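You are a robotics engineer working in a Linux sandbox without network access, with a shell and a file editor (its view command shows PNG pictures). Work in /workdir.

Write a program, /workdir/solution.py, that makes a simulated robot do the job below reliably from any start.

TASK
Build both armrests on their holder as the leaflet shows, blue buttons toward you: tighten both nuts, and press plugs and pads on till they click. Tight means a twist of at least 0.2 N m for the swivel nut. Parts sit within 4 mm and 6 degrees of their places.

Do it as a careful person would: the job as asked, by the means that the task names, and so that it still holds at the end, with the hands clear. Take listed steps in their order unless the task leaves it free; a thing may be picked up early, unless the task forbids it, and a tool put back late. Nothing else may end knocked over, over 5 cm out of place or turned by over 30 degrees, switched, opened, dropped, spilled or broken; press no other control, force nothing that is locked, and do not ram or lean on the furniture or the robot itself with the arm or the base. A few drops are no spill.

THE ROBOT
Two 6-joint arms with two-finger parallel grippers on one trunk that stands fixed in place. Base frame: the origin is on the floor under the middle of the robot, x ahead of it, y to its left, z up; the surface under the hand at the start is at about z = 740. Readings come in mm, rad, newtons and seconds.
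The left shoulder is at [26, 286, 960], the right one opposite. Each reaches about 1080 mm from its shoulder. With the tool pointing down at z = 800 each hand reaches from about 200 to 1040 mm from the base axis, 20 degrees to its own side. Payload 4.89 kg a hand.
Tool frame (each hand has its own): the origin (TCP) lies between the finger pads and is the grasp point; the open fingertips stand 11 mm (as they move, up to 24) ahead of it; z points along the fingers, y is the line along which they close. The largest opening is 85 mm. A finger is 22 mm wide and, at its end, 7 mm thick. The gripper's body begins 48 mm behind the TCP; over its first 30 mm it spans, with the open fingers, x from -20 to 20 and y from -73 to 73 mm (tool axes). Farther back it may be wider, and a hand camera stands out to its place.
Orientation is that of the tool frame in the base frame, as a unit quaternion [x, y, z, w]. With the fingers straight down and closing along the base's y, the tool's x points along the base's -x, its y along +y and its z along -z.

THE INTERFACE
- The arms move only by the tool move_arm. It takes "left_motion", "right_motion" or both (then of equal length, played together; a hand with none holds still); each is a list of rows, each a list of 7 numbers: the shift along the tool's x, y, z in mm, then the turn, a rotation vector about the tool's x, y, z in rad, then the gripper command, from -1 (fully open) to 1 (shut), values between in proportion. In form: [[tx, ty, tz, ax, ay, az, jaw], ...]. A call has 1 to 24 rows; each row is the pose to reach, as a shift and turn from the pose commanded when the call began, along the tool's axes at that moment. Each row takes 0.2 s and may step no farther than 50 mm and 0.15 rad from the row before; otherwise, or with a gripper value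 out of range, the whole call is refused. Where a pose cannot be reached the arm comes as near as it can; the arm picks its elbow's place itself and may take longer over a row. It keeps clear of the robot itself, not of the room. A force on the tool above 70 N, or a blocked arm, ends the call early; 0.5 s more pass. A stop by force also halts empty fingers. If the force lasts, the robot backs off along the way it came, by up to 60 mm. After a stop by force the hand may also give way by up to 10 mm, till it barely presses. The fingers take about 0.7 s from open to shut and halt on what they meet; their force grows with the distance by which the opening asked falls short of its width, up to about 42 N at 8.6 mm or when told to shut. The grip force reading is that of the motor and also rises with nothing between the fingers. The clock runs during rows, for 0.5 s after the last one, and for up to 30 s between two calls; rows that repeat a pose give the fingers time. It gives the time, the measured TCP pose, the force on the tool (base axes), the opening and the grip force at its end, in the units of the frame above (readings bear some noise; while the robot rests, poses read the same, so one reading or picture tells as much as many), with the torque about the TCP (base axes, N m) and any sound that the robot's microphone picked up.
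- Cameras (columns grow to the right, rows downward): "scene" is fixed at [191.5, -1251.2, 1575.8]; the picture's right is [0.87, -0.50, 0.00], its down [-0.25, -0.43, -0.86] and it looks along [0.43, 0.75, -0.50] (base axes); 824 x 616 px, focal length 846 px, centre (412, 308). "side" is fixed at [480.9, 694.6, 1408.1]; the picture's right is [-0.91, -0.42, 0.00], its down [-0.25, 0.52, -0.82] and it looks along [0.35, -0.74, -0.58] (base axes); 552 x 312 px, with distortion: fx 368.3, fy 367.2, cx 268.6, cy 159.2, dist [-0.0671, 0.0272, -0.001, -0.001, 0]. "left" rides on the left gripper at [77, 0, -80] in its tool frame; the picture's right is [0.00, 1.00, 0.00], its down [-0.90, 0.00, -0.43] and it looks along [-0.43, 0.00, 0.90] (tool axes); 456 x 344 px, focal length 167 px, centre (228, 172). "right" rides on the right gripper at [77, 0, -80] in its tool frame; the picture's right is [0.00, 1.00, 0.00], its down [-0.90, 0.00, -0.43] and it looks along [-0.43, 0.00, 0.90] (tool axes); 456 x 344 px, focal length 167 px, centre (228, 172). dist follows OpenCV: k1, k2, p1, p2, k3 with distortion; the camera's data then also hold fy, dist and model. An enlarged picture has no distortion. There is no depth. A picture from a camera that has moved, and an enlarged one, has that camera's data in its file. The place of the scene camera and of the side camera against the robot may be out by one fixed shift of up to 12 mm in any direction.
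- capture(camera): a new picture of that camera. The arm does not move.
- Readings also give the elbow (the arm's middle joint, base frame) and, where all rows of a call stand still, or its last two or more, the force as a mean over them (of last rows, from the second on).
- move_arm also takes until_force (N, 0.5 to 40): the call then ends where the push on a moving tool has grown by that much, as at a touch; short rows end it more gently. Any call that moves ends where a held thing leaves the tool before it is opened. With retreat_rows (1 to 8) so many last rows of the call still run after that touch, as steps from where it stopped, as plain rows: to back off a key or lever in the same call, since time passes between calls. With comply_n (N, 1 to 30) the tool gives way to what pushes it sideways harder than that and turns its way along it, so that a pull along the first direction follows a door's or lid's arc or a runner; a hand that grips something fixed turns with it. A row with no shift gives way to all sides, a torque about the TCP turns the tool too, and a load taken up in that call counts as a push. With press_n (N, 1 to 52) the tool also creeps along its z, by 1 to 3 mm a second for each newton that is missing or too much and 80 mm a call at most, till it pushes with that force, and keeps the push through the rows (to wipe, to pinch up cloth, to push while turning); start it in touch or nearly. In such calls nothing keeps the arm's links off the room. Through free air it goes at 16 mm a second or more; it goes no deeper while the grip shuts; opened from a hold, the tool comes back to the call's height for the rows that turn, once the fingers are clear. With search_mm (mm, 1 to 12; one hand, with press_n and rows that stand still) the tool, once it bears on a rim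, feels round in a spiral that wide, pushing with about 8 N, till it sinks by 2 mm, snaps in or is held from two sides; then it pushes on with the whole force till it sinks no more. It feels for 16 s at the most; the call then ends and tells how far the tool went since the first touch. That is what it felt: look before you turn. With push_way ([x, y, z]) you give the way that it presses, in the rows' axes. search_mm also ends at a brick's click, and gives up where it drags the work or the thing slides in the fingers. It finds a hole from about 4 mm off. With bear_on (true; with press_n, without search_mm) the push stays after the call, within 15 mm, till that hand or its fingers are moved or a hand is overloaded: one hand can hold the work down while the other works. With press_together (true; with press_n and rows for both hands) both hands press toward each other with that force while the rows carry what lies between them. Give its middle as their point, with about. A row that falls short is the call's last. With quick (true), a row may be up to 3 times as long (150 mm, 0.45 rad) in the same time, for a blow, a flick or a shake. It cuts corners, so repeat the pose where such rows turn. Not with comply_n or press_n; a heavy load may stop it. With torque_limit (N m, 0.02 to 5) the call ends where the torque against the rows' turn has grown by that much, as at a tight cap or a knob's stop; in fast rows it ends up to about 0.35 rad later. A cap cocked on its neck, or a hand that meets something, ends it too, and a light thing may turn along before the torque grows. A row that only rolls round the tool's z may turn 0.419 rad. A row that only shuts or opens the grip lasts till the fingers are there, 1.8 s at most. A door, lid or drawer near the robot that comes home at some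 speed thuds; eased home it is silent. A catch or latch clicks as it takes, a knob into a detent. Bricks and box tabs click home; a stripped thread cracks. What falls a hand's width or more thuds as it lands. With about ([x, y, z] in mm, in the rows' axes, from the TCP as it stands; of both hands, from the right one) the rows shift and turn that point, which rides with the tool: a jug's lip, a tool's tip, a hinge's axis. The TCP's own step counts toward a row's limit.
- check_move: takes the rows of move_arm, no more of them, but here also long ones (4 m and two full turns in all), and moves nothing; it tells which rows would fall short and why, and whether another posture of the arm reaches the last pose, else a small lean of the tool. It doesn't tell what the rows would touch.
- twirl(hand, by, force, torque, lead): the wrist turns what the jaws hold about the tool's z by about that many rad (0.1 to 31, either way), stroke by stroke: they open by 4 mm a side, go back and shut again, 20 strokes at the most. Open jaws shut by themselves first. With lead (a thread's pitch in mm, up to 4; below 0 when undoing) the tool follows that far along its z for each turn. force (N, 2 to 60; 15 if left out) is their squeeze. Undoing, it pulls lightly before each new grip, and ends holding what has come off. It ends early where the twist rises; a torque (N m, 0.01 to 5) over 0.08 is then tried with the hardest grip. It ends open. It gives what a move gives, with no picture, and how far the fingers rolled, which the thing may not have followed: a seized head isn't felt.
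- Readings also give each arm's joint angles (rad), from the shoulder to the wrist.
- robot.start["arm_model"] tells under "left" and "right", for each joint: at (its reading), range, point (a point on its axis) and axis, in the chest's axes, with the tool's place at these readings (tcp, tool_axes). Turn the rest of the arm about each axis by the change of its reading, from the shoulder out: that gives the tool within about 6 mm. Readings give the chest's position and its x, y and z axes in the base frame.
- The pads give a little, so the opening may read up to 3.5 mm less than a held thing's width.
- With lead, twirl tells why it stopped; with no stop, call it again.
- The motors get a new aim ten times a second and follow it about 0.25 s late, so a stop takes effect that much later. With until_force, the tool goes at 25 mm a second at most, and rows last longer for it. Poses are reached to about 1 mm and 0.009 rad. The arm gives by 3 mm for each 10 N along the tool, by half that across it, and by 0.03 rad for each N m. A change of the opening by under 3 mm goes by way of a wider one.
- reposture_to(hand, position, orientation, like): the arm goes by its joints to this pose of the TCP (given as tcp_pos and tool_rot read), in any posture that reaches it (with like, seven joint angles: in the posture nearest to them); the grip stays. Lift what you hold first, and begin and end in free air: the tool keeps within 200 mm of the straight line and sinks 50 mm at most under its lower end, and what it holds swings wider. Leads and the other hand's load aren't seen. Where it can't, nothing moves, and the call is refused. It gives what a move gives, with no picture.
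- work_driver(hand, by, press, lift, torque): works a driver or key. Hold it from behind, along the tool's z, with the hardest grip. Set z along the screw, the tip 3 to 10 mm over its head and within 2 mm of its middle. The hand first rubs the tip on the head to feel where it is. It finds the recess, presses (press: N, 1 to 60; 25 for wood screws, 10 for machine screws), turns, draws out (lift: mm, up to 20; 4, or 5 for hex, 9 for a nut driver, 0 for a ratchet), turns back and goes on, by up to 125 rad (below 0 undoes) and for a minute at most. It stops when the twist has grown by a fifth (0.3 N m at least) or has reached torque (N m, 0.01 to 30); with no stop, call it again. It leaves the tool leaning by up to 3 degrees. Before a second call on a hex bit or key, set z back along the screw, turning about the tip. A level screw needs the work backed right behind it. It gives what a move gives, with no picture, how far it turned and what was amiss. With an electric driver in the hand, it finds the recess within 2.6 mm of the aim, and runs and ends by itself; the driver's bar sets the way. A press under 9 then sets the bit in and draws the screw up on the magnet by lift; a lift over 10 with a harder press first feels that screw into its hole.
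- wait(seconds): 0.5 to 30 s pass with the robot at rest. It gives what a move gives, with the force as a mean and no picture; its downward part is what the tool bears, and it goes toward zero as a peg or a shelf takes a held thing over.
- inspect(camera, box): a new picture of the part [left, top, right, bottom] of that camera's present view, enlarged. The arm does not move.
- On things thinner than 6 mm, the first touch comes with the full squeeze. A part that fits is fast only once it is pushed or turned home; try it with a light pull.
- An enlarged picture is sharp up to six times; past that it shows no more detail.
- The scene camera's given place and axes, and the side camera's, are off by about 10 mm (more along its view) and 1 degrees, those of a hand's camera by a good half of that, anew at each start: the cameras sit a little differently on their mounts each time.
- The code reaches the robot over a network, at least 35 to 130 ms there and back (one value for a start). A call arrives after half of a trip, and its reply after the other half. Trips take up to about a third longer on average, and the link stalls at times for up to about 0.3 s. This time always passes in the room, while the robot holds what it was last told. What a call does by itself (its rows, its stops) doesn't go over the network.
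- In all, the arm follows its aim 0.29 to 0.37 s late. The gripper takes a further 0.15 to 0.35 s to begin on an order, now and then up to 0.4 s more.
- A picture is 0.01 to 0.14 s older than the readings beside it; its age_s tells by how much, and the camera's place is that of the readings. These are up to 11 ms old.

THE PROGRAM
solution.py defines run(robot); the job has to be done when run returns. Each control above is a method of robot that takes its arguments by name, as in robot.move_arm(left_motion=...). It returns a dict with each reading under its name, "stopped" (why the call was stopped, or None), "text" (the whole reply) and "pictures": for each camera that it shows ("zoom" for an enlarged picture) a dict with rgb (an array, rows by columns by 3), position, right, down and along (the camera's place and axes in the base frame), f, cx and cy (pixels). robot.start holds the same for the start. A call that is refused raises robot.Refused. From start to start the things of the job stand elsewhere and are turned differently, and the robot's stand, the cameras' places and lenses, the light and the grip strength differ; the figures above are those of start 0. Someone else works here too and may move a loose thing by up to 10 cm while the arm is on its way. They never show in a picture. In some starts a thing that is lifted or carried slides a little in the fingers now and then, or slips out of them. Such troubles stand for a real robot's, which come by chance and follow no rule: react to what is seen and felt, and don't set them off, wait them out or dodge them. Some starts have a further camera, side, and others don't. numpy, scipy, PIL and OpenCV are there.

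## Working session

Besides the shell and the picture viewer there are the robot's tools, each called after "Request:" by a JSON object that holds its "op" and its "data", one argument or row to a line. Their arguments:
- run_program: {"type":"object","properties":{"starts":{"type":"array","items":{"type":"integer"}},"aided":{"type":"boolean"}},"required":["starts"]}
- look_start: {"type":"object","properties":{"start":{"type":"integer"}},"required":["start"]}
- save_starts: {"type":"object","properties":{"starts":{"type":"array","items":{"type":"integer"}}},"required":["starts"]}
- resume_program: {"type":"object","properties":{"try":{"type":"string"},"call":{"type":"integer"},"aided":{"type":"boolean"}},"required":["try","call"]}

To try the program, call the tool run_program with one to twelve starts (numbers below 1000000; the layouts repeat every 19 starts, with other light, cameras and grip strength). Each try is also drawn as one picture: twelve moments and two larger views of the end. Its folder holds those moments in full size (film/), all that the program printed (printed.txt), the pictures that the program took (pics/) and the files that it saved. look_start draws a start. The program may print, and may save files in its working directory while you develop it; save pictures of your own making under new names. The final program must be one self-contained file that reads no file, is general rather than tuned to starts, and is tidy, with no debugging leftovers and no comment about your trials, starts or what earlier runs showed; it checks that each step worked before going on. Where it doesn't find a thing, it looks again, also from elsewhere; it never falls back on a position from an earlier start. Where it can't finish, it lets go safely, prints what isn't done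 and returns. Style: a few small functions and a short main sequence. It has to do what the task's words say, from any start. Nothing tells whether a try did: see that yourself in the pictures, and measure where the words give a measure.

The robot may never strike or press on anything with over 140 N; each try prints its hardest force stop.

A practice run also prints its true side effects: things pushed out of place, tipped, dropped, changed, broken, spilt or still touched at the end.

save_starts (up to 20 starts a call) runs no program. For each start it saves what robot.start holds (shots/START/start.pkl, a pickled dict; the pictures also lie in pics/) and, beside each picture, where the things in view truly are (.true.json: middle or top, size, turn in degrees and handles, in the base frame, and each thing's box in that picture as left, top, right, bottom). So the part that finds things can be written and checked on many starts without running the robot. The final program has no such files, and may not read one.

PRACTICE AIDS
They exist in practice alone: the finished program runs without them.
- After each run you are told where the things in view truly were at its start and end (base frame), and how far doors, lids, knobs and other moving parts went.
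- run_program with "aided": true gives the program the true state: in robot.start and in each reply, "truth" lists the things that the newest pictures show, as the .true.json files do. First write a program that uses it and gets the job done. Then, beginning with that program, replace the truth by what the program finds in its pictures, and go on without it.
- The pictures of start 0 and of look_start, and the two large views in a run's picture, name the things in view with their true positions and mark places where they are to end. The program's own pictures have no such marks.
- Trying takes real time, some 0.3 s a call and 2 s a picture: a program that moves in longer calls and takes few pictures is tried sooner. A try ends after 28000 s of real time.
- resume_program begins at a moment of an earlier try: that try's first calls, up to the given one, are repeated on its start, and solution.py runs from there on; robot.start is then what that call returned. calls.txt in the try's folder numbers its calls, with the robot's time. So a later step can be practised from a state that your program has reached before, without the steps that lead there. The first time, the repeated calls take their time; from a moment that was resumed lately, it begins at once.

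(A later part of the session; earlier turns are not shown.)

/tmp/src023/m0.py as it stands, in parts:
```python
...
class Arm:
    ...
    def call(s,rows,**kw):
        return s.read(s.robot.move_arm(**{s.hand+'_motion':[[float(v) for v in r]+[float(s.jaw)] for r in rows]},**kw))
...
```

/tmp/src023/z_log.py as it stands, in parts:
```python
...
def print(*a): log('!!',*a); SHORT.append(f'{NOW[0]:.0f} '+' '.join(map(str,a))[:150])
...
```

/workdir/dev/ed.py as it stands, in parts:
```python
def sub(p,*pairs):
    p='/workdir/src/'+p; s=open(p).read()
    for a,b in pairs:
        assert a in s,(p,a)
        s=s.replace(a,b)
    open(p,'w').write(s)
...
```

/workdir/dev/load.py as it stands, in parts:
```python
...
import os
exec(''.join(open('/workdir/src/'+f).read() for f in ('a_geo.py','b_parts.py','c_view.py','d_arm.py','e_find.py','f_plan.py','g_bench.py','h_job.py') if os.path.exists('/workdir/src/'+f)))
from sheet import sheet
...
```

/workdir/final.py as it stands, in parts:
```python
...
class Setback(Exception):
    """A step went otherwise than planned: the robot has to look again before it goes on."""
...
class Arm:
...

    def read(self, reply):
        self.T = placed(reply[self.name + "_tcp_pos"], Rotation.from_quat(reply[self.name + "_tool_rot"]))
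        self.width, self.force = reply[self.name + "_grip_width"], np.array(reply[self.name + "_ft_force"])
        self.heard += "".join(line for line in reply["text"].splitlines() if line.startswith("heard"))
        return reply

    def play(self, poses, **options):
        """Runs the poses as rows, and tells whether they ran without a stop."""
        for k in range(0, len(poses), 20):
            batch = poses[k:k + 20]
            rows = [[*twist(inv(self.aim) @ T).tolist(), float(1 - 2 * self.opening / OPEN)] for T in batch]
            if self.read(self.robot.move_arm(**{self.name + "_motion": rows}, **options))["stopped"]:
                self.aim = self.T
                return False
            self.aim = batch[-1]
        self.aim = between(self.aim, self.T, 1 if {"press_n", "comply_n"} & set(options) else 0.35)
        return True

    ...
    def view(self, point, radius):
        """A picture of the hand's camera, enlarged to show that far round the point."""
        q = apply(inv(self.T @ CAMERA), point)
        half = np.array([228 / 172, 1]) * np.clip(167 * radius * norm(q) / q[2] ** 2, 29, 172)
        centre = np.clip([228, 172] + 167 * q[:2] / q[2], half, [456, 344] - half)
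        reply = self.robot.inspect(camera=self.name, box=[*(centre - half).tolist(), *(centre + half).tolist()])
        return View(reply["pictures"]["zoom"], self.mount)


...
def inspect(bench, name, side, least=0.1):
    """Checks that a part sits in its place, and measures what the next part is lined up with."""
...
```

```bash
cd /workdir; sed -n 831,1130p final.py
```

```text
    """The two arms, and what is known of the things on the table."""

    def __init__(self, robot):
        self.arms = {1: Arm(robot, "left", 1), -1: Arm(robot, "right", -1)}
        self.fixed, self.loose, self.built = {}, [], {}
        self.vetted, self.fastened, self.failures = set(), set(), Counter()
        self.touched = False

    def things(self):
        return [*self.fixed.values(), *self.loose, *self.built.values()]

    def missing(self):
        return [name for name in SEARCH_ORDER if sum(thing.name == name for thing in self.things()) < 2]

    def due(self, name):
        """Which loose part of that name goes to which side."""
        parts = sorted((thing for thing in self.loose if thing.name == name), key=lambda thing: thing.middle[1])
        return dict(zip((side for side in (-1, 1) if (name, side) not in self.built), parts))

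    def tilts(self, name):
        """The ways in which a part may lie: all stand upright till the robot has touched one."""
        return UPRIGHT + KINDS[name].falls * self.touched

    def nearest_arm(self, point):
        return self.arms[1 if point[1] > 0 else -1]

    def ledges(self, point, radius):
        """The heights over the table of the faces on which a part may lie that close to the point."""
        near = [thing for thing in (self.fixed["holder"], *self.built.values())
                if norm((thing.middle - point)[:2]) < norm(SHAPES[thing.name].half[:2]) + radius]
        return sorted({0} | {round(thing.T[2, 3] + z - TABLE) for thing in near for z in SHAPES[thing.name].ledges})

    def seat(self, name, side):
        """A part's place in the armrest of that side, lined up with its base as that was last seen."""
        kind, holder = KINDS[name], self.fixed["holder"].T
        base = inv(holder) @ self.built[kind.base, side].T if (kind.base, side) in self.built else pose(y=95 * side)
        yaw = np.degrees(np.arctan(base[1, 0] / base[0, 0])) + 180 * (name == "column" and side < 0)
        return holder @ pose(*base[:2, 3], kind.height, yaw) @ pose(x=kind.ahead)


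def drive(bench, arm, goal):
    legs = route(arm.side, arm.aim, goal, arm.opening, bench.things())
    if not (legs and arm.follow(legs, rest=2)):
        raise Setback("the arm's way is not clear")


def parked(arm):
    return pose(420, 500 * arm.side, 1080, 0, 180)


def park(bench, arm):
    if norm(arm.aim - parked(arm)) > 10:
        drive(bench, arm, parked(arm))


def travel(bench, arm, goal, opening=None):
    """Takes an empty hand to the goal, once the other arm has made room."""
    park(bench, bench.arms[-arm.side])
    if opening is not None:
        arm.opening = min(arm.opening, opening)
    drive(bench, arm, goal)
    if opening is not None and opening > arm.opening:
        arm.grip(opening)


def look(bench, arm, point, distance, radius, angles=((0, -10),)):
    """Views of the point from each (turn, lean) at which the hand has room."""
    views = []
    for angle in angles:
        goal = sight_pose(arm.side, point, distance, *angle)
        if gaps(arm.side, goal[None], arm.opening, bench.things()).min() > 15:
            travel(bench, arm, goal)
            views.append(arm.view(point, radius))
    return views


def calibrate(bench, arm, T):
    """Fits the camera's mount and the holder's pose together; gives that pose and a score."""
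    views = look(bench, arm, T[:3, 3], 340, 140, ((0, 30, 5), (80, 0, 15), (0, -20, 15), (-80, 0, 10)))
    views += look(bench, arm, T[:3, 3], 600, 140, ((0, 10, 5),))

    def attempt(mount):
        def scene(x):
            for view in views:
                view.T = view.given @ mount @ pose(*x[:6])
            return [(view, SHAPES["holder"], T @ pose(*x[6:])) for view in views]

        x, score = refine(scene, (4, 4, 4, 1, 1, 1, 10, 10, 0.3, 3), (20, 14, 9, 6, 4, 2.5, 1.5, 1.5))
        return mount @ pose(*x[:6]), T @ pose(x[6], x[7], 0, x[9]), score

    arm.mount, T, score = max(map(attempt, (pose(), pose(7, 7), pose(7, -7), pose(-7, 7), pose(-7, -7))), key=lambda guess: guess[2])
    return T, score


def find_holder(bench):
    """Finds the holder and calibrates both hand cameras on it."""
    turned = [pose(z=TABLE, yaw=yaw) for yaw in range(-90, 90, 5)]
    for x, y in ((800, -50), (800, 50), (750, -250), (750, 200), (600, -50)):
        arm = bench.nearest_arm((x, y))
        view, = look(bench, arm, np.array([x, y, TABLE]), 520, 220)
        guesses = [fit([view], "holder", T, (5, 5, 0, 3), (4, 3, 2, 1.5))
                   for T in candidates([view], "holder", [turned], np.array([[x - 200.0, y - 250], [x + 200, y + 250]]), 5)]
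        T, _ = max(guesses, key=lambda guess: guess[1] * (colour(view, "holder", guess[0])[2] > 0.06))
        T, score = calibrate(bench, arm, T)
        if score > 0.3:
            other, score = calibrate(bench, bench.arms[-arm.side], T)
            if score > 0.3 and norm(T - other) < 2.5:
                bench.fixed["holder"] = Thing("holder", between(T, other, 0.5))
                return
    raise Setback("the holder is not to be found")


def survey(bench, spots):
    """Views of spots on the table, which are given in the holder's frame."""
    points = apply(bench.fixed["holder"].T, spots)
    return [view for point in points for view in look(bench, bench.nearest_arm(point), point, 480, 200)]


def explain(views, things):
    for view, thing in product(views, things):
        view.explain(thing)


def explain_all(bench, views):
    """Leaves only those edges in the views that lie on the table and belong to nothing known."""
    explain(views, bench.things())
    for view in views:
        view.crop(bench.fixed["holder"].T, WORKTOP)


def examine(bench, name, point, hints=()):
    """Looks from three sides for a part that lies near the point in any way, and notes it if it is there."""
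    shape, things = SHAPES[name], bench.things()
    span = max(45, 0.8 * shape.radius)
    views = look(bench, bench.nearest_arm(point), point, 300 + shape.radius, 10 + span + shape.radius, ((0, -10), (70, 20), (-70, 20)))
    explain_all(bench, views)

    def rated(T, rise=0.0, tilt=0.0):
        seeing = [view for view in views if in_sight(view, apply(T, shape.middle), things)]
        if not seeing:
            return 0, T
        T, _ = fit(seeing, name, T, spread(name, T, 4, rise, tilt), (8, 5, 3, 2, 1.5, 1.5))
        score, outline = sum(likeness(view, name, T) for view in seeing) / max(len(seeing), 2 if tilt else 1.4), apply(T, shape.points[::3])
        supported = -3.5 < min(outline[:, 2].min() - TABLE, clearance(outline, things)) < 3
        return score - 0.04 * bool(tilt) - 0.1 * (not supported), T

    def best(tilts, hints, *free):
        groups = [group for floor in floors for group in grouped_rests(name, tilts, 6, floor)]
        guesses = candidates(views, name, groups, point[:2] + [[-span], [span]], 8) if views else []
        guesses = sorted((rated(T, *free) for T in [*guesses, *hints]), key=lambda guess: -guess[0])[:4]
        guesses += [rated(T, 8, 10) for _, T in guesses]
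        guesses += [rated(twin, *free) for _, T in guesses for twin in twins(name, T) for free in ((), (8, 10))]
        return max(guesses, key=lambda guess: guess[0], default=(0, None))

    floors = [z for z in bench.ledges(point, span) if -25 < point[2] - TABLE - z < shape.radius + 15]
    score, T = best(bench.tilts(name), hints)
    if score < 0.27 and bench.touched:
        score, T = max((score, T), best(LEANING, (), 8, 15), key=lambda guess: guess[0])
    if score > 0.22:
        bench.loose.append(Thing(name, T))


def take_stock(bench):
    """Surveys the table for the leaflet and the parts, the plainest first."""
    views, holder = survey(bench, SPOTS), bench.fixed["holder"]
    explain(views, [holder])
    T, score = find_leaflet(views, holder)
    if score < 0.2:
        T, score = find_leaflet(views + survey(bench, np.array([(300, y, 0) for y in (-200, 0, 200)])), holder)
    bench.fixed["leaflet"] = Thing("leaflet", T)
    explain(views, [bench.fixed["leaflet"]])
    for least in (0.43, 0.28):
        for name in bench.missing():
            for T, score in search(views, name, UPRIGHT, holder.middle[:2] + 0.94 * WORKTOP)[:4]:
                if name in bench.missing() and score > least and not overlaps(Thing(name, T), bench.things()):
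                    bench.loose.append(Thing(name, T))
                    explain(views, bench.loose[-1:])
        explain_all(bench, views)
    if bench.missing():
        update(bench, survey(bench, SPOTS * [1, 0.85, 0] + [80, 130, 0]))


def update(bench, views, area=WORKTOP, floors=(0,)):
    """Forgets the parts that the views show to be gone, and searches the views for those that are missing."""
    for thing in list(bench.loose):
        others = [other for other in bench.things() if other is not thing]
        seeing = [view for view in views if view.holds(view.project(SHAPES[thing.name].skin, thing.T)).all()
                  and in_sight(view, thing.middle, others)]
        if seeing and judge(seeing, thing.name, thing.T)[1] < 0.17:
            bench.loose.remove(thing)
            examine(bench, thing.name, thing.middle, [thing.T])
    explain_all(bench, views)
    for name, floor in product(bench.missing(), floors):
        if name in bench.missing():
            found = search(views, name, bench.tilts(name), bench.fixed["holder"].middle[:2] + area, floor)
            found = [(T, score) for T, score in found if not overlaps(Thing(name, T), [*bench.loose, *bench.built.values()])]
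            for (T, score), least in zip(found, (0.17 if floor else 0.11, 0.17, 0.17)):
                if name in bench.missing() and score > least:
                    examine(bench, name, Thing(name, T).middle, [T])
        explain(views, bench.loose)


def search_armrests(bench):
    """Looks all round the armrests for parts that have fallen on them or on the holder."""
    for side in (-1, 1):
        point = apply(bench.fixed["holder"].T, [0, 95 * side, 70])
        if bench.missing():
            floors = bench.ledges(point, 0)
            views = look(bench, bench.arms[side], point, 380, 170, ((0, -15), (75, 25), (0, 30), (-75, 25)))
            update(bench, views, np.array([[-150, -150], [150, 150]]) + [0, 95 * side], sorted({*floors[:3], *floors[-3:]}))


def look_again(bench, point):
    """Looks over the table round the point, then farther and from elsewhere as long as a part is missing."""
    here = apply(inv(bench.fixed["holder"].T), point) * [1, 1, 0]
    update(bench, survey(bench, np.array([here, *sorted(SPOTS, key=lambda spot: norm(spot - here))[:3]])))
    if norm(here) < 300:
        search_armrests(bench)
    for spots in (SPOTS, SPOTS * [1, 0.85, 0] + [80, 130, 0], SPOTS * [1, 0.85, 0] - [80, 130, 0]):
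        if bench.missing():
            update(bench, survey(bench, spots))
    search_armrests(bench)


# ---------------------------------------------------------------- handling parts

PECKS = [[(0, 0), (0, 0), (1.5, 0), (-1.5, 0)], [(0, 0), (0, 1.5), (0, -1.5), (2.5, 0), (-2.5, 0)],
         [(0, 0), (1.6, 1.6), (-1.6, 1.6), (-1.6, -1.6), (1.6, -1.6)]]
SWINGS = [pose(5), pose(-5), pose(pitch=9), pose(pitch=-9), pose(pitch=20), pose(pitch=-20), pose(roll=6), pose(roll=-6)]
CLICKING = "plug", "pad"


def close_view(arm, name, T):
    return arm.view(apply(T, SHAPES[name].middle), max(45, 1.1 * SHAPES[name].radius + 12))


def lower(arm, goal, step, force):
    """Goes down to the goal or till the tool touches, and gives the height that is left."""
    arm.go(raised(goal, -2), step, until_force=force)
    return arm.T[2, 3] - goal[2, 3]


def line_up(arm, goal, point):
    """Repeats a move till the point, given in the tool's frame, is right over its aim."""
    for _ in range(5):
        if not arm.go(goal, 10, until_force=10) or norm((apply(arm.T, point) - apply(goal, point))[:2]) < 0.6:
            return


def holds(arm, move):
    return arm.opening == 0 and -5 < arm.width - move.width < 3


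def check_hold(arm, move):
    if not holds(arm, move):
        raise Setback(f"the {move.thing.name} is not in the fingers")


def withdraw(arm, opening):
    arm.grip(opening)
    arm.go(within_reach(arm.side, backed(arm.aim)), 20)


def take(bench, move):
    """Looks closely at the part, and grips it."""
    arm, thing = bench.arms[move.side], move.thing
    travel(bench, arm, backed(thing.T @ move.pick), move.width + SLACK)
    view = close_view(arm, thing.name, thing.T)
    T, score = fit([view], thing.name, thing.T, spread(thing.name, thing.T, 5), (16, 10, 6, 4, 2.5, 1.5, 1.5))
    if score < 0.13 or (norm(T - thing.T) > 3 and likeness(view, thing.name, T) < 0.22):
        bench.loose.remove(thing)
        raise Setback(f"the {thing.name} is not where it was")
    thing.T, goal = T, T @ move.pick
    if gaps(arm.side, sweep(arm.side, arm.aim, goal), arm.opening, bench.things()).min() < -1.5:
        raise Setback(f"the hand has no room at the {thing.name}")
    bench.touched = True
    arm.go(backed(goal, 0.4), 10, until_force=8)
    if not arm.go(goal, 3, until_force=8) and norm(arm.T[:3, 3] - goal[:3, 3]) > 3.5:
        raise Setback(f"the hand met something over the {thing.name}")
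    move.grasp = move.grasp @ pose(*(inv(goal) @ arm.T)[:3, 3] * [1, 0, 1])
    arm.grip(0)
    if arm.width > 6 and not is_upright(thing.T):
        move.width = arm.width
    check_hold(arm, move)


def carry(bench, move, goal):
    """Takes the held part to that pose."""
    arm = bench.arms[move.side]
    legs = move.way(arm.aim, goal @ move.grasp, bench.things())
    arrived = legs and arm.follow(legs, 25, rest=2)
    check_hold(arm, move)
    if not arrived:
        raise Setback(f"the way of the {move.thing.name} is not clear")


def measure_grasp(arm, move, doubt=0.05):
    """Finds how the part sits in the fingers; that it slid or swung there is believed if it fits better by the doubt."""
    name, held = move.thing.name, inv(move.grasp)
    view = close_view(arm, name, arm.T @ held)
```

```bash
cd /workdir; sed -n 1131,1430p final.py
```

```text
    def rated(start, sigma, handicap):
        x, score = refine(lambda x: [(view, SHAPES[name], arm.T @ pose(*x) @ start @ held)], sigma, (10, 6, 4, 2.5, 1.5, 1.5))
        return score - handicap, pose(*x) @ start

    slides = [pose(*-depth * arm.T[2, :3]) for depth in (0, 4, 8, 15, 24)]
    guesses = [rated(pose(), (1.5, 1, 0.15, 0.5, 0.2, 0.2), 0)]
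    guesses += [rated(start, (4, 1, 4, 1, 6, 2), doubt) for start in SWINGS + slides]
    slip = max(guesses, key=lambda guess: guess[0])[1]
    move.grasp = inv(pose(y=-slip[1, 3]) @ slip @ held)


def set_down(bench, move, goal):
    arm = bench.arms[move.side]
    carry(bench, move, raised(goal, 20))
    measure_grasp(arm, move)
    arm.go(raised(goal, 8) @ move.grasp, 10, until_force=8)
    height = lower(arm, goal @ move.grasp, 2, 5)
    check_hold(arm, move)
    if height > (5 if stands(move.thing) and is_upright(goal) else 15):
        raise Setback(f"something lies under the {move.thing.name}")
    withdraw(arm, move.width + SLACK)
    move.thing.T = goal


@contextmanager
def holding(bench, move):
    """Grips a part for what follows; after a setback it goes back to where it was, or counts as lost."""
    arm = bench.arms[move.side]
    try:
        take(bench, move)
        yield arm
    except Setback:
        bench.failures[move.label] += 1
        if holds(arm, move):
            with suppress(Setback):
                set_down(bench, move, move.thing.T)
        if holds(arm, move):
            lower(arm, raised(arm.aim, TABLE - move.grasp[2, 3].clip(-5, 0) - arm.aim[2, 3]), 4, 6)
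        if arm.opening == 0 and move.thing in bench.loose:
            bench.loose.remove(move.thing)
        withdraw(arm, max(arm.width, move.width) + SLACK * (arm.opening == 0))
        raise


def restage(bench, move):
    stood = stands(move.thing)
    with holding(bench, move):
        set_down(bench, move, move.goal)
    if not stood:
        bench.loose.remove(move.thing)
        examine(bench, move.thing.name, move.thing.middle)
        bench.failures[move.label] += not all(map(stands, bench.loose[-1:]))


def shove(bench, thing):
    """Pushes a part out of a place where no hand can grip it."""
    found = shoving(thing, bench.things())
    if not found:
        bench.loose.remove(thing)
        raise Setback(f"the hands can't get at the {thing.name}")
    side, start, end = found
    arm = bench.arms[side]
    travel(bench, arm, backed(start), 0)
    bench.touched = True
    if arm.go(backed(start, 0.4), 10, until_force=8) and arm.go(start, 3, until_force=8):
        arm.go(end, 5, until_force=12)
    pushed = (arm.T - start)[:3, 3] * [0.9, 0.9, 0]
    withdraw(arm, 0)
    bench.loose.remove(thing)
    examine(bench, thing.name, thing.middle + pushed)


def press(arm, force):
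    """Presses straight down, and tells whether something clicked."""
    arm.play([arm.aim] * 8, press_n=force, push_way=(-arm.aim[2, :3]).tolist())
    return "snap" in arm.heard or "click" in arm.heard


def enter(arm, move, goal):
    """Brings the held part down on what is to take it, and tells whether it went on."""
    kind, tool = KINDS[move.thing.name], goal @ move.grasp
    mouth = kind.entry - kind.drop
    line_up(arm, raised(tool, mouth + 4), inv(move.grasp)[:3, 3])
    height = lower(arm, raised(tool, max(mouth - 6, 0)), 1.5, 5) + max(mouth - 6, 0)
    if move.thing.name == "plug":
        press(arm, 25)
        height = arm.T[2, 3] - tool[2, 3]
    check_hold(arm, move)
    if height > mouth - 3:
        arm.go(raised(arm.aim, mouth + 4 - height), 10)
    return height <= mouth - 3


def slide_home(arm, move, goal):
    """Lowers a part that has gone on all the way, easing it where it sticks."""
    for turn in (0, 0, 1.5, -1.5, 3, -3):
        tool = goal @ pose(yaw=turn) @ move.grasp
        if arm.T[2, 3] - tool[2, 3] < 1.5 or lower(arm, tool, 4, 10) < 3:
            return True
        check_hold(arm, move)
        goal = pose(*(arm.T @ inv(move.grasp) - goal)[:2, 3].clip(-1, 1)) @ goal
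    return False


def square_up(bench, arm, T):
    """Turns the held top of an armrest back within its play, till it is square with the holder."""
    local, axis = inv(bench.fixed["holder"].T) @ T, pose(*T[:3, 3])
    arm.go(axis @ pose(yaw=-np.degrees(np.arctan(local[1, 0] / local[0, 0]))) @ inv(axis) @ arm.aim, torque_limit=0.8)


def put_on(bench, move, side):
    """Takes a part to its seat, feels it on, and lets it go there."""
    name, kind = move.thing.name, KINDS[move.thing.name]
    over = raised(move.goal, kind.entry - kind.drop + 20)
    with holding(bench, move) as arm:
        for pecks, doubt in zip(PECKS, (0.05, 0.01, 0.03)):
            carry(bench, move, over)
            measure_grasp(arm, move, doubt)
            arm.go(over @ move.grasp, 10)
            arm.heard = ""
            goal = next((goal for goal in (pose(*peck) @ move.goal for peck in pecks) if enter(arm, move, goal)), None)
            if goal is not None and (name in CLICKING or slide_home(arm, move, goal)):
                break
        else:
            raise Setback(f"the {name} does not go on")
        if name in CLICKING and any("snap" in arm.heard or press(arm, force) for force in (20, 30)):
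            bench.fastened.add(move.thing)
        if name == "pad":
            square_up(bench, arm, move.goal)
        move.thing.T = raised(move.goal, -kind.drop)
        bench.loose.remove(move.thing)
        bench.built[name, side] = move.thing
        withdraw(arm, move.width + SLACK)


# ---------------------------------------------------------------- the job

def plan_step(bench, thing, side, things):
    kind = KINDS[thing.name]
    goals = alike(thing.name, raised(bench.seat(thing.name, side), kind.drop))
    return plan(thing, goals, things, bench.failures, kind.entry - kind.drop + 20)


def make_room(bench, name):
    """Sets aside parts that are awkward to fetch now, or that the growing armrests would box in."""
    order, holder = list(KINDS), bench.fixed["holder"]
    for step, side in product(range(order.index(name), len(order)), (-1, 1)):
        thing = bench.due(order[step]).get(side)
        if thing and thing not in bench.vetted and (thing.name == name or norm(thing.middle - holder.middle) < 330):
            future = [*bench.fixed.values(), *(other for other in bench.loose if order.index(other.name) >= step)]
            future += [Thing(part, bench.seat(part, s)) for s in (1, -1) for part in order[:step + (s != side)]]
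            move = plan_step(bench, thing, side, future)
            aside = (not move or move.cost > 23) and restaging(thing, bench.things(), bench.failures, side)
            if aside and (not move or aside.cost < move.cost):
                restage(bench, aside)
            elif move:
                bench.vetted.add(thing)


def set_aside(bench, things, side):
    """Takes the first of these parts that a hand can get at to a free spot; failing that, it pushes the first one."""
    move = next(filter(None, (restaging(thing, bench.things(), bench.failures, side) for thing in things)), None)
    if move:
        restage(bench, move)
    else:
        shove(bench, things[0])


def next_move(bench, name, side):
    """The move that takes a part of that name to its seat, once fallen parts are stood up and nothing hinders it."""
    for _ in range(8):
        if bench.missing():
            raise Setback(f"a {bench.missing()[0]} is missing")
        fallen = [thing for thing in bench.loose if not stands(thing)]
        if fallen:
            set_aside(bench, fallen[:1], bench.nearest_arm(fallen[0].middle).side)
            continue
        make_room(bench, name)
        part = bench.due(name)[side]
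        move = plan_step(bench, part, side, bench.things())
        if move:
            return move
        near = [thing for thing in bench.loose if norm(thing.middle - part.middle) < SHAPES[thing.name].radius + 90]
        set_aside(bench, sorted(near, key=lambda thing: norm(thing.middle - part.middle)), side)
    raise Setback(f"the {name} is still out of reach")


def from_on_top(side, point):
    """The tool's pose that points straight down at the point, with the wrist in the middle of its range."""
    T = pose(*point, 0, 180)
    return pose(*point, posture(side, T)[1], 180)


def press_home(bench, thing, side):
    arm = bench.arms[side]
    goal = from_on_top(side, thing.middle + [0, 0, SHAPES[thing.name].half[2] + fingertip(0)])
    travel(bench, arm, raised(goal, 30), 0)
    arm.heard = ""
    height = lower(arm, goal, 2, 5)
    clicked = press(arm, 35)
    withdraw(arm, 20)
    if not clicked and height > 1.5:
        raise Setback(f"the {thing.name} does not click")


def tighten(bench, thing, side):
    arm = bench.arms[side]
    goal = from_on_top(side, thing.T[:3, 3] + [0, 0, 3.5 + fingertip(25.5)])
    travel(bench, arm, raised(goal, 30), 40)
    line_up(arm, raised(goal, 12), np.zeros(3))
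    lower(arm, raised(goal, 2), 3, 8)
    for _ in range(6):
        stopped = arm.read(arm.robot.twirl(hand=arm.name, by=31, torque=0.35, lead=1.25))["stopped"] or ""
        arm.aim = arm.T
        if stopped:
            break
    withdraw(arm, 42)
    slipped_at = re.search(r"slip, at about ([\d.]+) N m", stopped)
    tight = "rose to the torque" in stopped or (slipped_at and float(slipped_at[1]) > 0.25)
    thing.T = raised(bench.seat("nut", side), -6.5 if tight else -3.5)
    if not tight:
        raise Setback("the nut is not tight yet")


def inspect(bench, name, side, least=0.1):
    """Checks that a part sits in its place, and measures what the next part is lined up with."""
    order, thing = list(KINDS), bench.built[name, side]
    base = thing if name == order[-1] else bench.built[KINDS[order[order.index(name) + 1]].base, side]
    big = max(thing, base, key=lambda part: SHAPES[part.name].radius)
    radius, reaches = SHAPES[big.name].radius, (10, 6, 4, 2.5, 1.5, 1.5)

    def refit(part, rise):
        starts = pose(), pose(4), pose(-4), pose(z=rise), pose(z=-rise)
        return max((fit(views, part.name, start @ part.T, spread(part.name, part.T, 4, rise), reaches) for start in starts),
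                   key=lambda guess: guess[1])[0]

    for distance, angles in ((200, ((60, 20), (-60, 20))), (280, ((0, 30), (80, 15), (-80, 15)))):
        views = look(bench, bench.arms[side], big.middle, distance + radius, max(45, radius + 10), angles)
        if len(views) > 1:
            T = refit(thing, 4)
            off, score = twist(inv(thing.T) @ T), np.mean([likeness(view, name, T) for view in views])
            if score > least and norm(off[:2]) < 7 and abs(off[2]) < 4.5 and abs(off[5]) < 0.2:
                base.T = refit(base, 0)
                return
    del bench.built[name, side]
    examine(bench, name, thing.middle)
    raise Setback(f"the {name} is not in its place")


def build(bench, name, side):
    """One step of the leaflet for one armrest; it takes up again where a setback left it."""
    if (name, side) not in bench.built:
        put_on(bench, next_move(bench, name, side), side)
    inspect(bench, name, side)
    thing = bench.built[name, side]
    if name in (*CLICKING, "nut") and thing not in bench.fastened:
        (tighten if name == "nut" else press_home)(bench, thing, side)
        bench.fastened.add(thing)
        inspect(bench, name, side)


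def take_bearings(bench, name, side):
    """Finds out how things stand after a setback; a part that was lost over its seat may have fallen into it."""
    point = max(bench.arms.values(), key=lambda arm: norm(arm.T - parked(arm))).T[:3, 3]
    seat = bench.seat(name, side)
    if name in bench.missing() and (name, side) not in bench.built and norm((point - seat[:3, 3])[:2]) < 130:
        bench.built[name, side] = Thing(name, seat)
        with suppress(Setback):
            inspect(bench, name, side, least=0.17)
    look_again(bench, point)


def persist(bench, name, side):
    for attempt in range(10):
        try:
            if attempt:
                take_bearings(bench, name, side)
                if bench.missing():
                    break
            return build(bench, name, side)
        except Setback as setback:
            print(f"Looking again: {setback}.")
    raise Setback(f"a {bench.missing()[0]} is not to be found" if bench.missing() else f"the {name} has failed too often")


def run(robot):
    bench = Bench(robot)
    steps = [(name, side) for name in KINDS for side in (-1, 1)]
    try:
        find_holder(bench)
        take_stock(bench)
        while steps:
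            persist(bench, *steps[0])
            steps.pop(0)
    except Setback as setback:
        print(f"Stopped: {setback}. Not done:", ", ".join(f"{bench.arms[side].name} {name}" for name, side in steps))
    for arm in bench.arms.values():
        with suppress(Setback):
            park(bench, arm)
```

```bash
cd /workdir; cat src/z_log.py; for s in 218 220; do echo == $s; grep -n -i -E "Looking again|shove|thud|left the tool|Stopped" runs/023_start$s/printed.txt | cut -c1-220 | head -50; done
```

```text
import pickle, time, traceback, builtins, warnings; warnings.simplefilter('ignore')
np.set_printoptions(precision=1,suppress=True,linewidth=200)
OUT=[]; LAST=[None]; CAP=[2900]; NOW=[0.0,0]; LOG=open('log.txt','w'); BENCH=[]; SHORT=[]
def log(*a): builtins.print(f'{NOW[0]:.0f}#{NOW[1]}',*a,file=LOG,flush=True)
def print(*a): log('!!',*a); SHORT.append(f'{NOW[0]:.0f} '+' '.join(map(str,a))[:150])
def six(T): return np.r_[T[:3,3],Rotation.from_matrix(T[:3,:3]).as_euler('ZYX',degrees=True)]
_view,_read=Arm.view,Arm.read
def _v(self,point,radius):
    v=_view(self,point,radius); NOW[1]+=1; v.n=len(OUT)
    OUT.append(dict(arm=self.name,tag=traceback.extract_stack(limit=4)[0].name,t=NOW[0],rgb=v.rgb,position=v.given[:3,3],right=v.given[:3,0],down=v.given[:3,1],along=v.given[:3,2],f=v.focal,cx=v.centre[0]+.5,cy=v.centre[1]+.5,mount=self.mount,tool=self.T,width=self.width,fits=[]))
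    return v
def _r(self,r):
    if r['t']>CAP[0]: raise RuntimeError('time cap')
    NOW[0]=r['t']; NOW[1]+=hasattr(self,'aim'); _read(self,r); self.r=r
    extra=[l for l in r['text'].split('\n') if l.startswith(('heard','fingers'))]
    st=r.get('stopped') or ''
    if extra or (st and 'as much as was asked' not in st): log('   ',self.name,self.T[:3,3],'w',self.width,st[:170],extra,r.get('stops so far',''))
    return r
Arm.view,Arm.read=_v,_r
def wrap(name,before=None,after=None):
    f=globals()[name]
    def g(*a,**k):
        b=before(*a,**k) if before else None
        r=f(*a,**k)
        if after: after(r,b,*a,**k)
        return r
    globals()[name]=g
def lean(T): return round(np.degrees(np.arccos(-T[2,2].clip(-1,1))))
def mv(m): return f'{m.thing.name} arm{m.side} cost {m.cost:.0f} w{m.width} L{lean(m.thing.T@m.grasp)}/{lean(m.goal@m.grasp)} from {six(m.thing.T)} to {six(m.goal)}'
def note(views,name,T):
    for v in views: OUT[v.n]['fits']=[f for f in OUT[v.n]['fits'] if f[0]!=name][-5:]+[(name,T)]
def caller(): return [s.name for s in traceback.extract_stack(limit=6) if s.name not in('g','caller','<lambda>')]
wrap('calibrate',after=lambda r,b,bench,arm,T:(BENCH.append(bench),log('cal',arm.name,six(r[0])[:4],round(r[1],2),six(arm.mount))))
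wrap('build',lambda bench,n,s:log('==',n,s,f'cpu {time.process_time():.0f}'))
wrap('put_on',lambda bench,m,s:log('put_on',mv(m)))
wrap('restage',lambda bench,m:log('restage',mv(m)))
wrap('take',after=lambda r,b,bench,m:log('  took w',bench.arms[m.side].width,bench.arms[m.side].r[bench.arms[m.side].name+'_finger_force']))
wrap('fit',after=lambda r,b,views,name,T,*a:(note(views,name,r[0]),log('  close',views[0].n,six(inv(T)@r[0])[:4],round(r[1],2))) if a[1:] and a[1][0]==16 else None)
wrap('measure_grasp',lambda arm,m,*a:m.grasp,lambda r,b,arm,m,*a:(OUT[-1]['fits'].append((m.thing.name,arm.T@inv(m.grasp))),log('  held',len(OUT)-1,six(inv(m.grasp)@b))))
wrap('enter',after=lambda r,b,arm,m,goal:log('  enter',r,(goal-m.goal)[:2,3],'at',six(pose(*-m.goal[:3,3])@arm.T@inv(m.grasp)@inv(m.goal)@pose(*m.goal[:3,3])),'F',arm.force))
wrap('lower',after=lambda r,b,arm,goal,*a:log('    lower',round(r,1),(arm.T-goal)[:2,3],'F',arm.force,'stop' if arm.r['stopped'] else ''))
wrap('press',after=lambda r,b,arm,f:log('    press',f,r,arm.T[:3,3],'F',arm.force))
wrap('square_up',lambda b,arm,T:arm.T,lambda r,b,bench,arm,T:log('  square',six(arm.T@inv(b))[3:],arm.r[arm.name+'_ft_torque']))
wrap('likeness',after=lambda r,b,view,name,T:(note([view],name,T),log('  seen',view.n,name,six(T)[:4],round(r,2))) if 'inspect' in caller()[-2:] else None)
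wrap('inspect',after=lambda r,b,bench,name,side,**k:log('  inspected',name,k or ''))
def truth(name):
    r=LAST[0]
    return [(np.round(t['centre']).tolist(),np.round(t.get('size',0)).tolist()) for t in r.get('truth',[]) if t['name'].endswith(name)] if r else ''
def _ex(r,b,bench,name,point):
    new=bench.loose[b:]
    for t in new:
        for o in OUT[-3:]: o['fits'].append((name,t.T))
    log('  examine',len(OUT)-3,name,point.round(),[(six(t.T),t.middle.round()) for t in new],f'cpu {time.process_time():.0f}',truth(name))
wrap('examine',lambda bench,*a:len(bench.loose),lambda r,b,bench,name,point,*a:_ex(r,b,bench,name,point))
wrap('take_stock',after=lambda r,b,bench:log('stock missing',bench.missing(),list(bench.fixed)))
wrap('update',after=lambda r,b,bench,views,*a:log('update',views and views[0].n,len(views),a[1:],'missing',bench.missing(),f'cpu {time.process_time():.0f}'))
wrap('search',after=lambda r,b,views,name,tilts,*a:log('    search',name,a[1:],[(apply(T,SHAPES[name].middle).round().tolist(),round(float(s),2)) for T,s in r[:3]]) if len(tilts)>1 else None)
wrap('shoving',after=lambda r,b,thing,things:log('shove',thing.name,thing.middle,r and (r[0],six(r[1]),r[2][:3,3])))
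_run=run
def run(robot):
    _i=robot.inspect
    def _insp(**k): LAST[0]=_i(**k); return LAST[0]
    class R:
        inspect=staticmethod(_insp)
        def __getattr__(s,n): return getattr(robot0,n)
    robot0,robot=robot,R()
    try: _run(robot)
    except Exception: log(traceback.format_exc()); SHORT.append(traceback.format_exc()[-600:])
    finally:
        log('end',f'cpu {time.process_time():.0f}')
        pickle.dump(OUT,open('views.pkl','wb')); builtins.print('\n'.join([s.replace("Looking again: ","") for s in SHORT[-10:]]))
== 218
== 220
```

```bash
cd /workdir; grep -h -i "Looking again" runs/02[23]_*/printed.txt | sed 's/^.*Looking again/Looking again/' | sort | uniq -c | sort -rn; grep -l -i -E "refus|Traceback" runs/0[12]*/printed.txt; du -sh runs; df -h . | tail -1
```

```text
6.7G	runs
/dev/vda        252G  8.2G   73G  11% /
```

```bash
cd /workdir; ls runs/023_start218; for s in 218 220; do echo == $s; grep -E '!!|shove|thud|left the tool|^[0-9#]+ end' runs/023_start$s/log.txt | cut -c1-200 | head -50; done; grep -h '!!' runs/02[23]_*/log.txt | sed 's/^.*!! //' | sort | uniq -c | sort -rn;  grep -l -i -E "refus|Traceback" runs/0[12]*/log.txt
```

```text
calls.txt
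film
film.png
log.txt
pics
printed.txt
solution.py
views.pkl
== 218
533#240 !! Looking again: the plug is not in the fingers.
1009#445     left [893.9 149.8 839.6] w 0.2 stopped in row 8 (left hand): the held thing left the tool; the commanded pose is now the measured one [] 
1012#447 !! Looking again: the plate is not in the fingers.
1472#595     left [ 815.8  -10.2 1028.8] w 0.4 stopped in row 17 (left hand): the held thing left the tool; the commanded pose is now the measured one ['heard: thud'] 
1476#597 !! Looking again: the nut is not in the fingers.
1638#654 shove nut [800.  146.7 752.4] (1, array([ 820.5,  162.2,  768.5,  -90. ,  -40. , -180. ]), array([720.5, 162.2, 768.5]))
2016#749     left [751.4  84.5 954.1] w 0.0 stopped in row 16 (left hand): the held thing left the tool; the commanded pose is now the measured one ['heard: thud'] 
2020#751 !! Looking again: the pad is not in the fingers.
2208#814 end cpu 379
== 220
208#88 !! Looking again: the hand met something over the pad.
850#381     left [ 808.4   32.4 1008. ] w 0.1 stopped in row 20 (left hand): the held thing left the tool; the commanded pose is now the measured one ['heard: thud'] 
853#383 !! Looking again: the latch is not in the fingers.
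965#427 shove latch [772.6  12.4 747.5] (1, array([769.2, -15.4, 769.2, 180. ,  20. , 180. ]), array([751.8,  83. , 769.2]))
1007#442 shove latch [783.2  94.4 747.5] (1, array([760.4,  69.3, 769.2, 180. ,  20. , 180. ]), array([810.4, 155.9, 769.2]))
1044#456 shove latch [815.4 175.8 748. ] (1, array([819.4, 153.2, 767. , 180. ,   0. , 180. ]), array([802. , 251.6, 767. ]))
1079#470 shove latch [806.7 273.1 747.5] (1, array([793. , 249.4, 766.9, 180. ,   0. , 180. ]), array([843. , 336. , 766.9]))
1362#597     left [908.3 127.3 924.8] w 0.2 stopped in row 13 (left hand): the held thing left the tool; the commanded pose is now the measured one [] 
1366#599 !! Looking again: the plate is not in the fingers.
1538#659     right [ 748.2 -170.9  968.7] w 0.0 stopped in row 12 (right hand): the held thing left the tool; the commanded pose is now the measured one ['heard: thud'] 
1542#661 !! Looking again: the spacer is not in the fingers.
2270#846 end cpu 318
     10 Looking again: the hands can't get at the plate.
      5 Looking again: the plate is not in the fingers.
      5 Looking again: the pad is not in the fingers.
      4 Looking again: the latch is not in the fingers.
      3 Looking again: the plug is not in the fingers.
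      3 Looking again: the disc is not in the fingers.
      2 Looking again: the spacer is not in the fingers.
      2 Looking again: the sleeve is not in the fingers.
      2 Looking again: the nut is not in the fingers.
      2 Looking again: the collar is not in the fingers.
      1 Stopped: the column has failed too often. Not done: right column, left column, right collar, left collar, right plug, left plug, right sleeve, left sleeve, right latch, left latch, right disc, left disc, right plate, left plate, right spacer, left spacer, right nut, left nut, right pad, left pad
      1 Looking again: the pad is not where it was.
      1 Looking again: the hand met something over the pad.
runs/020_start2/log.txt
```

```bash
cd /workdir; grep -n -B12 -A16 'hand met something' runs/023_start220/log.txt | cut -c1-220; echo ......; awk -F'#' '$1+0>=845 && $1+0<=1180' runs/023_start220/log.txt | cut -c1-220 | head -70; grep -A12 Traceback runs/020_start2/log.txt | tail -8
```

```text
5-101#56 restage latch arm-1 cost 14 w16 L0/0 from [ 921.1 -125.6  739.7   68.8    0.     0. ] to [ 778.8 -321.3  739.7   90.     0.     0. ]
6-140#60   close 26 [0.8 0.1 0.  0.8] 0.42
7-148#63   took w 16.0 33.8
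8-153#65   held 27 [-1.2 -0.   1.9  0.1 -1.1  0.4]
9-156#67     lower -1.7 [ 0.3 -0. ] F [0.7 0.5 0.1] 
10-160#69 restage spacer arm-1 cost 6 w22 L0/0 from [ 765.7 -128.4  739.7    6.     0.     0. ] to [ 670.3 -179.7  739.7   -0.     0.     0. ]
11-168#72   close 28 [0.4 0.4 0.  0. ] 0.4
12-176#75   took w 21.4 33.9
13-179#77   held 29 [ 0.3 -0.   0.1  0.   0.2 -0. ]
14-183#79     lower -0.0 [-0.5  0.2] F [0.4 0.1 0.5] stop
15-187#81 restage pad arm-1 cost 28 w58 L10/10 from [1003.4 -125.6  739.7   89.9    0.     0. ] to [649.5 300.5 739.7  30.    0.    0. ]
16-200#84   close 30 [-0.8  0.4  0.   0. ] 0.81
17:208#88 !! Looking again: the hand met something over the pad.
18-230#103   examine 35 pad [1003. -126.  756.] [(array([ 941.6, -100.8,  739.7,   92.6,    0. ,    0. ]), array([ 942., -101.,  756.]))] cpu 92 []
19-230#103 update 31 4 () missing [] cpu 92
20-230#103 == column -1 cpu 92
21-230#103 restage pad arm-1 cost 32 w58 L20/20 from [ 941.6 -100.8  739.7   92.6    0.     0. ] to [649.5 300.5 739.7  30.    0.    0. ]
22-249#106   close 38 [-0. -0.  0. -0.] 0.67
23-258#109   took w 57.9 33.3
24-265#112   held 39 [ 0.   0.   0.2 -0.3 -0.1 -0. ]
25-270#114     lower 0.6 [-0.2  0.2] F [-0.4  0.3  1. ] stop
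26-273#116 put_on column arm-1 cost 5 w20 L0/0 from [ 926.7 -391.6  739.7  157.5    0.     0. ] to [ 849.7 -154.8  751.7 -179.9    0.     0. ]
27-279#119   close 40 [ 0.3 -0.   0.  -0.2] 0.47
28-287#122   took w 19.9 34.0
29-291#124   held 41 [ 1.3  0.   0.3  0.4 -0.8  0.1]
30-296#127     lower -2.5 [-0.4 -0.5] F [ 1.1 -0.5 -3. ] 
31-296#127   enter True [0. 0.] at [-0.3 -0.5  5.5 -0.  -0.1  0. ] F [ 1.1 -0.5 -3. ]
32-298#128     lower 0.0 [-0.5 -0.2] F [-0.6  1.1  1.9] 
33-310#134   seen 42 column [ 850.6 -154.5  750.1 -179.4] 0.48
......
845#380   took w 16.2 33.4
850#381     left [ 808.4   32.4 1008. ] w 0.1 stopped in row 20 (left hand): the held thing left the tool; the commanded pose is now the measured one ['heard: thud'] 
853#383 !! Looking again: the latch is not in the fingers.
861#387   seen 84 latch [813.3  35.5 884.   -0.4] 0.01
861#387   seen 85 latch [813.3  35.5 884.   -0.4] 0.01
874#394   seen 86 latch [813.   35.6 883.9   0.5] 0.01
874#394   seen 87 latch [813.   35.6 883.9   0.5] 0.01
874#394   seen 88 latch [813.   35.6 883.9   0.5] 0.01
888#401   examine 89 latch [813.  36. 903.] [] cpu 150 []
938#419   examine 96 spacer [ 670. -180.  743.] [(array([ 670.4, -179.3,  739.7,    6. ,    0. ,    0. ]), array([ 670., -179.,  743.]))] cpu 153 []
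938#419     search latch (0,) [([772.0, 12.0, 748.0], 0.67), ([787.0, 18.0, 748.0], 0.02), ([759.0, -1.0, 748.0], 0.01)]
965#427   examine 99 latch [772.  12. 748.] [(array([763.5,   1.7, 747.5, 139.7,   0. ,  90. ]), array([773.,  12., 748.]))] cpu 164 []
965#427 update 92 4 () missing [] cpu 164
965#427 == latch 1 cpu 164
965#427 shove latch [772.6  12.4 747.5] (1, array([769.2, -15.4, 769.2, 180. ,  20. , 180. ]), array([751.8,  83. , 769.2]))
1007#442   examine 102 latch [757. 101. 748.] [(array([770. ,  89.3, 747.5, 111.5,   0. ,  90. ]), array([783.,  94., 748.]))] cpu 171 []
1007#442 shove latch [783.2  94.4 747.5] (1, array([760.4,  69.3, 769.2, 180. ,  20. , 180. ]), array([810.4, 155.9, 769.2]))
1044#456   examine 105 latch [828. 173. 748.] [(array([801.4, 177.3, 749.4,  83.7,   0.4,  95.8]), array([815., 176., 748.]))] cpu 176 []
1044#456 shove latch [815.4 175.8 748. ] (1, array([819.4, 153.2, 767. , 180. ,   0. , 180. ]), array([802. , 251.6, 767. ]))
1079#470   examine 108 latch [800. 265. 748.] [(array([792.6, 272.8, 747.5,  91.5,   0. ,  90. ]), array([807., 273., 748.]))] cpu 180 []
1079#470 shove latch [806.7 273.1 747.5] (1, array([793. , 249.4, 766.9, 180. ,   0. , 180. ]), array([843. , 336. , 766.9]))
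1114#484   examine 111 latch [851. 351. 748.] [(array([806.1, 332.9, 747.5, 116.6,   0. ,  90. ]), array([819., 339., 748.]))] cpu 185 []
1114#484 restage latch arm1 cost 40 w16 L30/60 from [806.1 332.9 747.5 116.6   0.   90. ] to [652.1 403.4 739.7 -30.    0.    0. ]
1122#487   close 114 [-0.1  0.  -0.   0. ] 0.52
1129#490   took w 16.1 34.2
1140#494   held 115 [ 0.  -0.  -0.  -0.2 -0.1  0. ]
1144#496     lower 0.5 [0.2 0.3] F [-0.3  0.6  0.4] stop
1161#505   examine 116 latch [652. 403. 754.] [(array([652.2, 404.2, 739.7,  60.4,   0. ,   0. ]), array([652., 404., 754.]))] cpu 189 []
1161#505 put_on latch arm1 cost 21 w16 L0/0 from [652.2 404.2 739.7  60.4   0.    0. ] to [812.6  35.8 892.7  89.3   0.    0. ]
1168#507   close 119 [-0.1 -0.   0.   0.1] 0.43
1175#510   took w 16.0 33.6
    look_again(bench,max(bench.arms.values(),key=lambda arm:norm(arm.T-parked(arm))).T[:3,3])
    ~~~~~~~~~~^^^^^^^^^^^^^^^^^^^^^^^^^^^^^^^^^^^^^^^^^^^^^^^^^^^^^^^^^^^^^^^^^^^^^^^^^^^^^^^
  File "solution.py", line 988, in look_again
    update(bench, survey(bench, spots))
                  ~~~~~~^^^^^^^^^^^^^^
  File "solution.py", line 900, in survey
    return [view for point in points for view in look(bench, bench.nearest_arm(point), point, 480, 200)]
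                                                 ~~~~^^^^^^^^^^^^^^^^^^^^^^^^^^^^^^^^^^^^^^^^^^^^^^^^^^
```

```bash
cd /workdir; cat dev/ed.py; cp -r src /tmp/src024pre; python - <<'EOF'
exec(open('dev/ed.py').read())
sub('d_arm.py' if not __import__('os').path.exists('src/d_arm.py') or 'src/' in open('dev/ed.py').read() else 'src/d_arm.py',
('''    def read(self, reply):
''','''    def call(self, control, **arguments):
        try:
            return getattr(self.robot, control)(**arguments)
        except self.robot.Refused as refusal:
            raise Setback(f"{control} was refused: {refusal}") from None

    def read(self, reply):
'''),
('''self.robot.move_arm(**{self.name''','''self.call("move_arm", **{self.name'''),
('''self.robot.inspect(camera=''','''self.call("inspect", camera='''))
sub('h_job.py' if 'src/' in open('dev/ed.py').read() else 'src/h_job.py',
('''arm.robot.twirl(hand=''','''arm.call("twirl", hand='''))
import glob
fs=sorted(glob.glob('src/[a-h]_*.py'))
for f in fs:
    s=open(f).read().strip('\n')+'\n'
    open(f,'w').write(s+('' if f==fs[-1] else '\n\n'))
EOF
bash mk.sh; diff <(cat /tmp/src024pre/[a-h]_*.py) final.py
python - <<'EOF'
import ast,re
s=open('/workdir/final.py').read(); t=ast.parse(s)
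names=[]
for n in ast.walk(t):
    if isinstance(n,(ast.FunctionDef,ast.ClassDef)): names.append(n.name)
for n in t.body:
    if isinstance(n,ast.Assign):
        for x in n.targets:
            if isinstance(x,ast.Name): names.append(x.id)
    if isinstance(n,(ast.Import,ast.ImportFrom)):
        names+= [a.asname or a.name for a in n.names]
print('unused',[n for n in names if len(re.findall(r'\b'+re.escape(n)+r'\b',s))<2])
print('max line',max(map(len,s.splitlines())), 'open(' in s, '\n\n\n\n' in s)
EOF
```

```text
def sub(p,*pairs):
    p='/workdir/src/'+p; s=open(p).read()
    for a,b in pairs:
        assert a in s,(p,a)
        s=s.replace(a,b)
    open(p,'w').write(s)
def cut(p,a,b,new):
    p='/workdir/src/'+p; s=open(p).read(); i=s.index(a); j=s.index(b,i) if b else len(s); open(p,'w').write(s[:i]+new+s[j:])
1437 ../final.py
199a200
> 
364a366
> 
482a485,490
>     def call(self, control, **arguments):
>         try:
>             return getattr(self.robot, control)(**arguments)
>         except self.robot.Refused as refusal:
>             raise Setback(f"{control} was refused: {refusal}") from None
> 
494c502
<             if self.read(self.robot.move_arm(**{self.name + "_motion": rows}, **options))["stopped"]:
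---
>             if self.read(self.call("move_arm", **{self.name + "_motion": rows}, **options))["stopped"]:
526c534
<         reply = self.robot.inspect(camera=self.name, box=[*(centre - half).tolist(), *(centre + half).tolist()])
---
>         reply = self.call("inspect", camera=self.name, box=[*(centre - half).tolist(), *(centre + half).tolist()])
538d545
< 
1344c1351
<         stopped = arm.read(arm.robot.twirl(hand=arm.name, by=31, torque=0.35, lead=1.25))["stopped"] or ""
---
>         stopped = arm.read(arm.call("twirl", hand=arm.name, by=31, torque=0.35, lead=1.25))["stopped"] or ""
unused ['run', '__post_init__']
max line 140 False False
```

```bash
cd /workdir; cp final.py solution.py; cp -r src /tmp/src024; cmp final.py solution.py; OMP_NUM_THREADS=1 python -c "import solution; print('ok')"; rm -rf __pycache__
```

```text
ok
```

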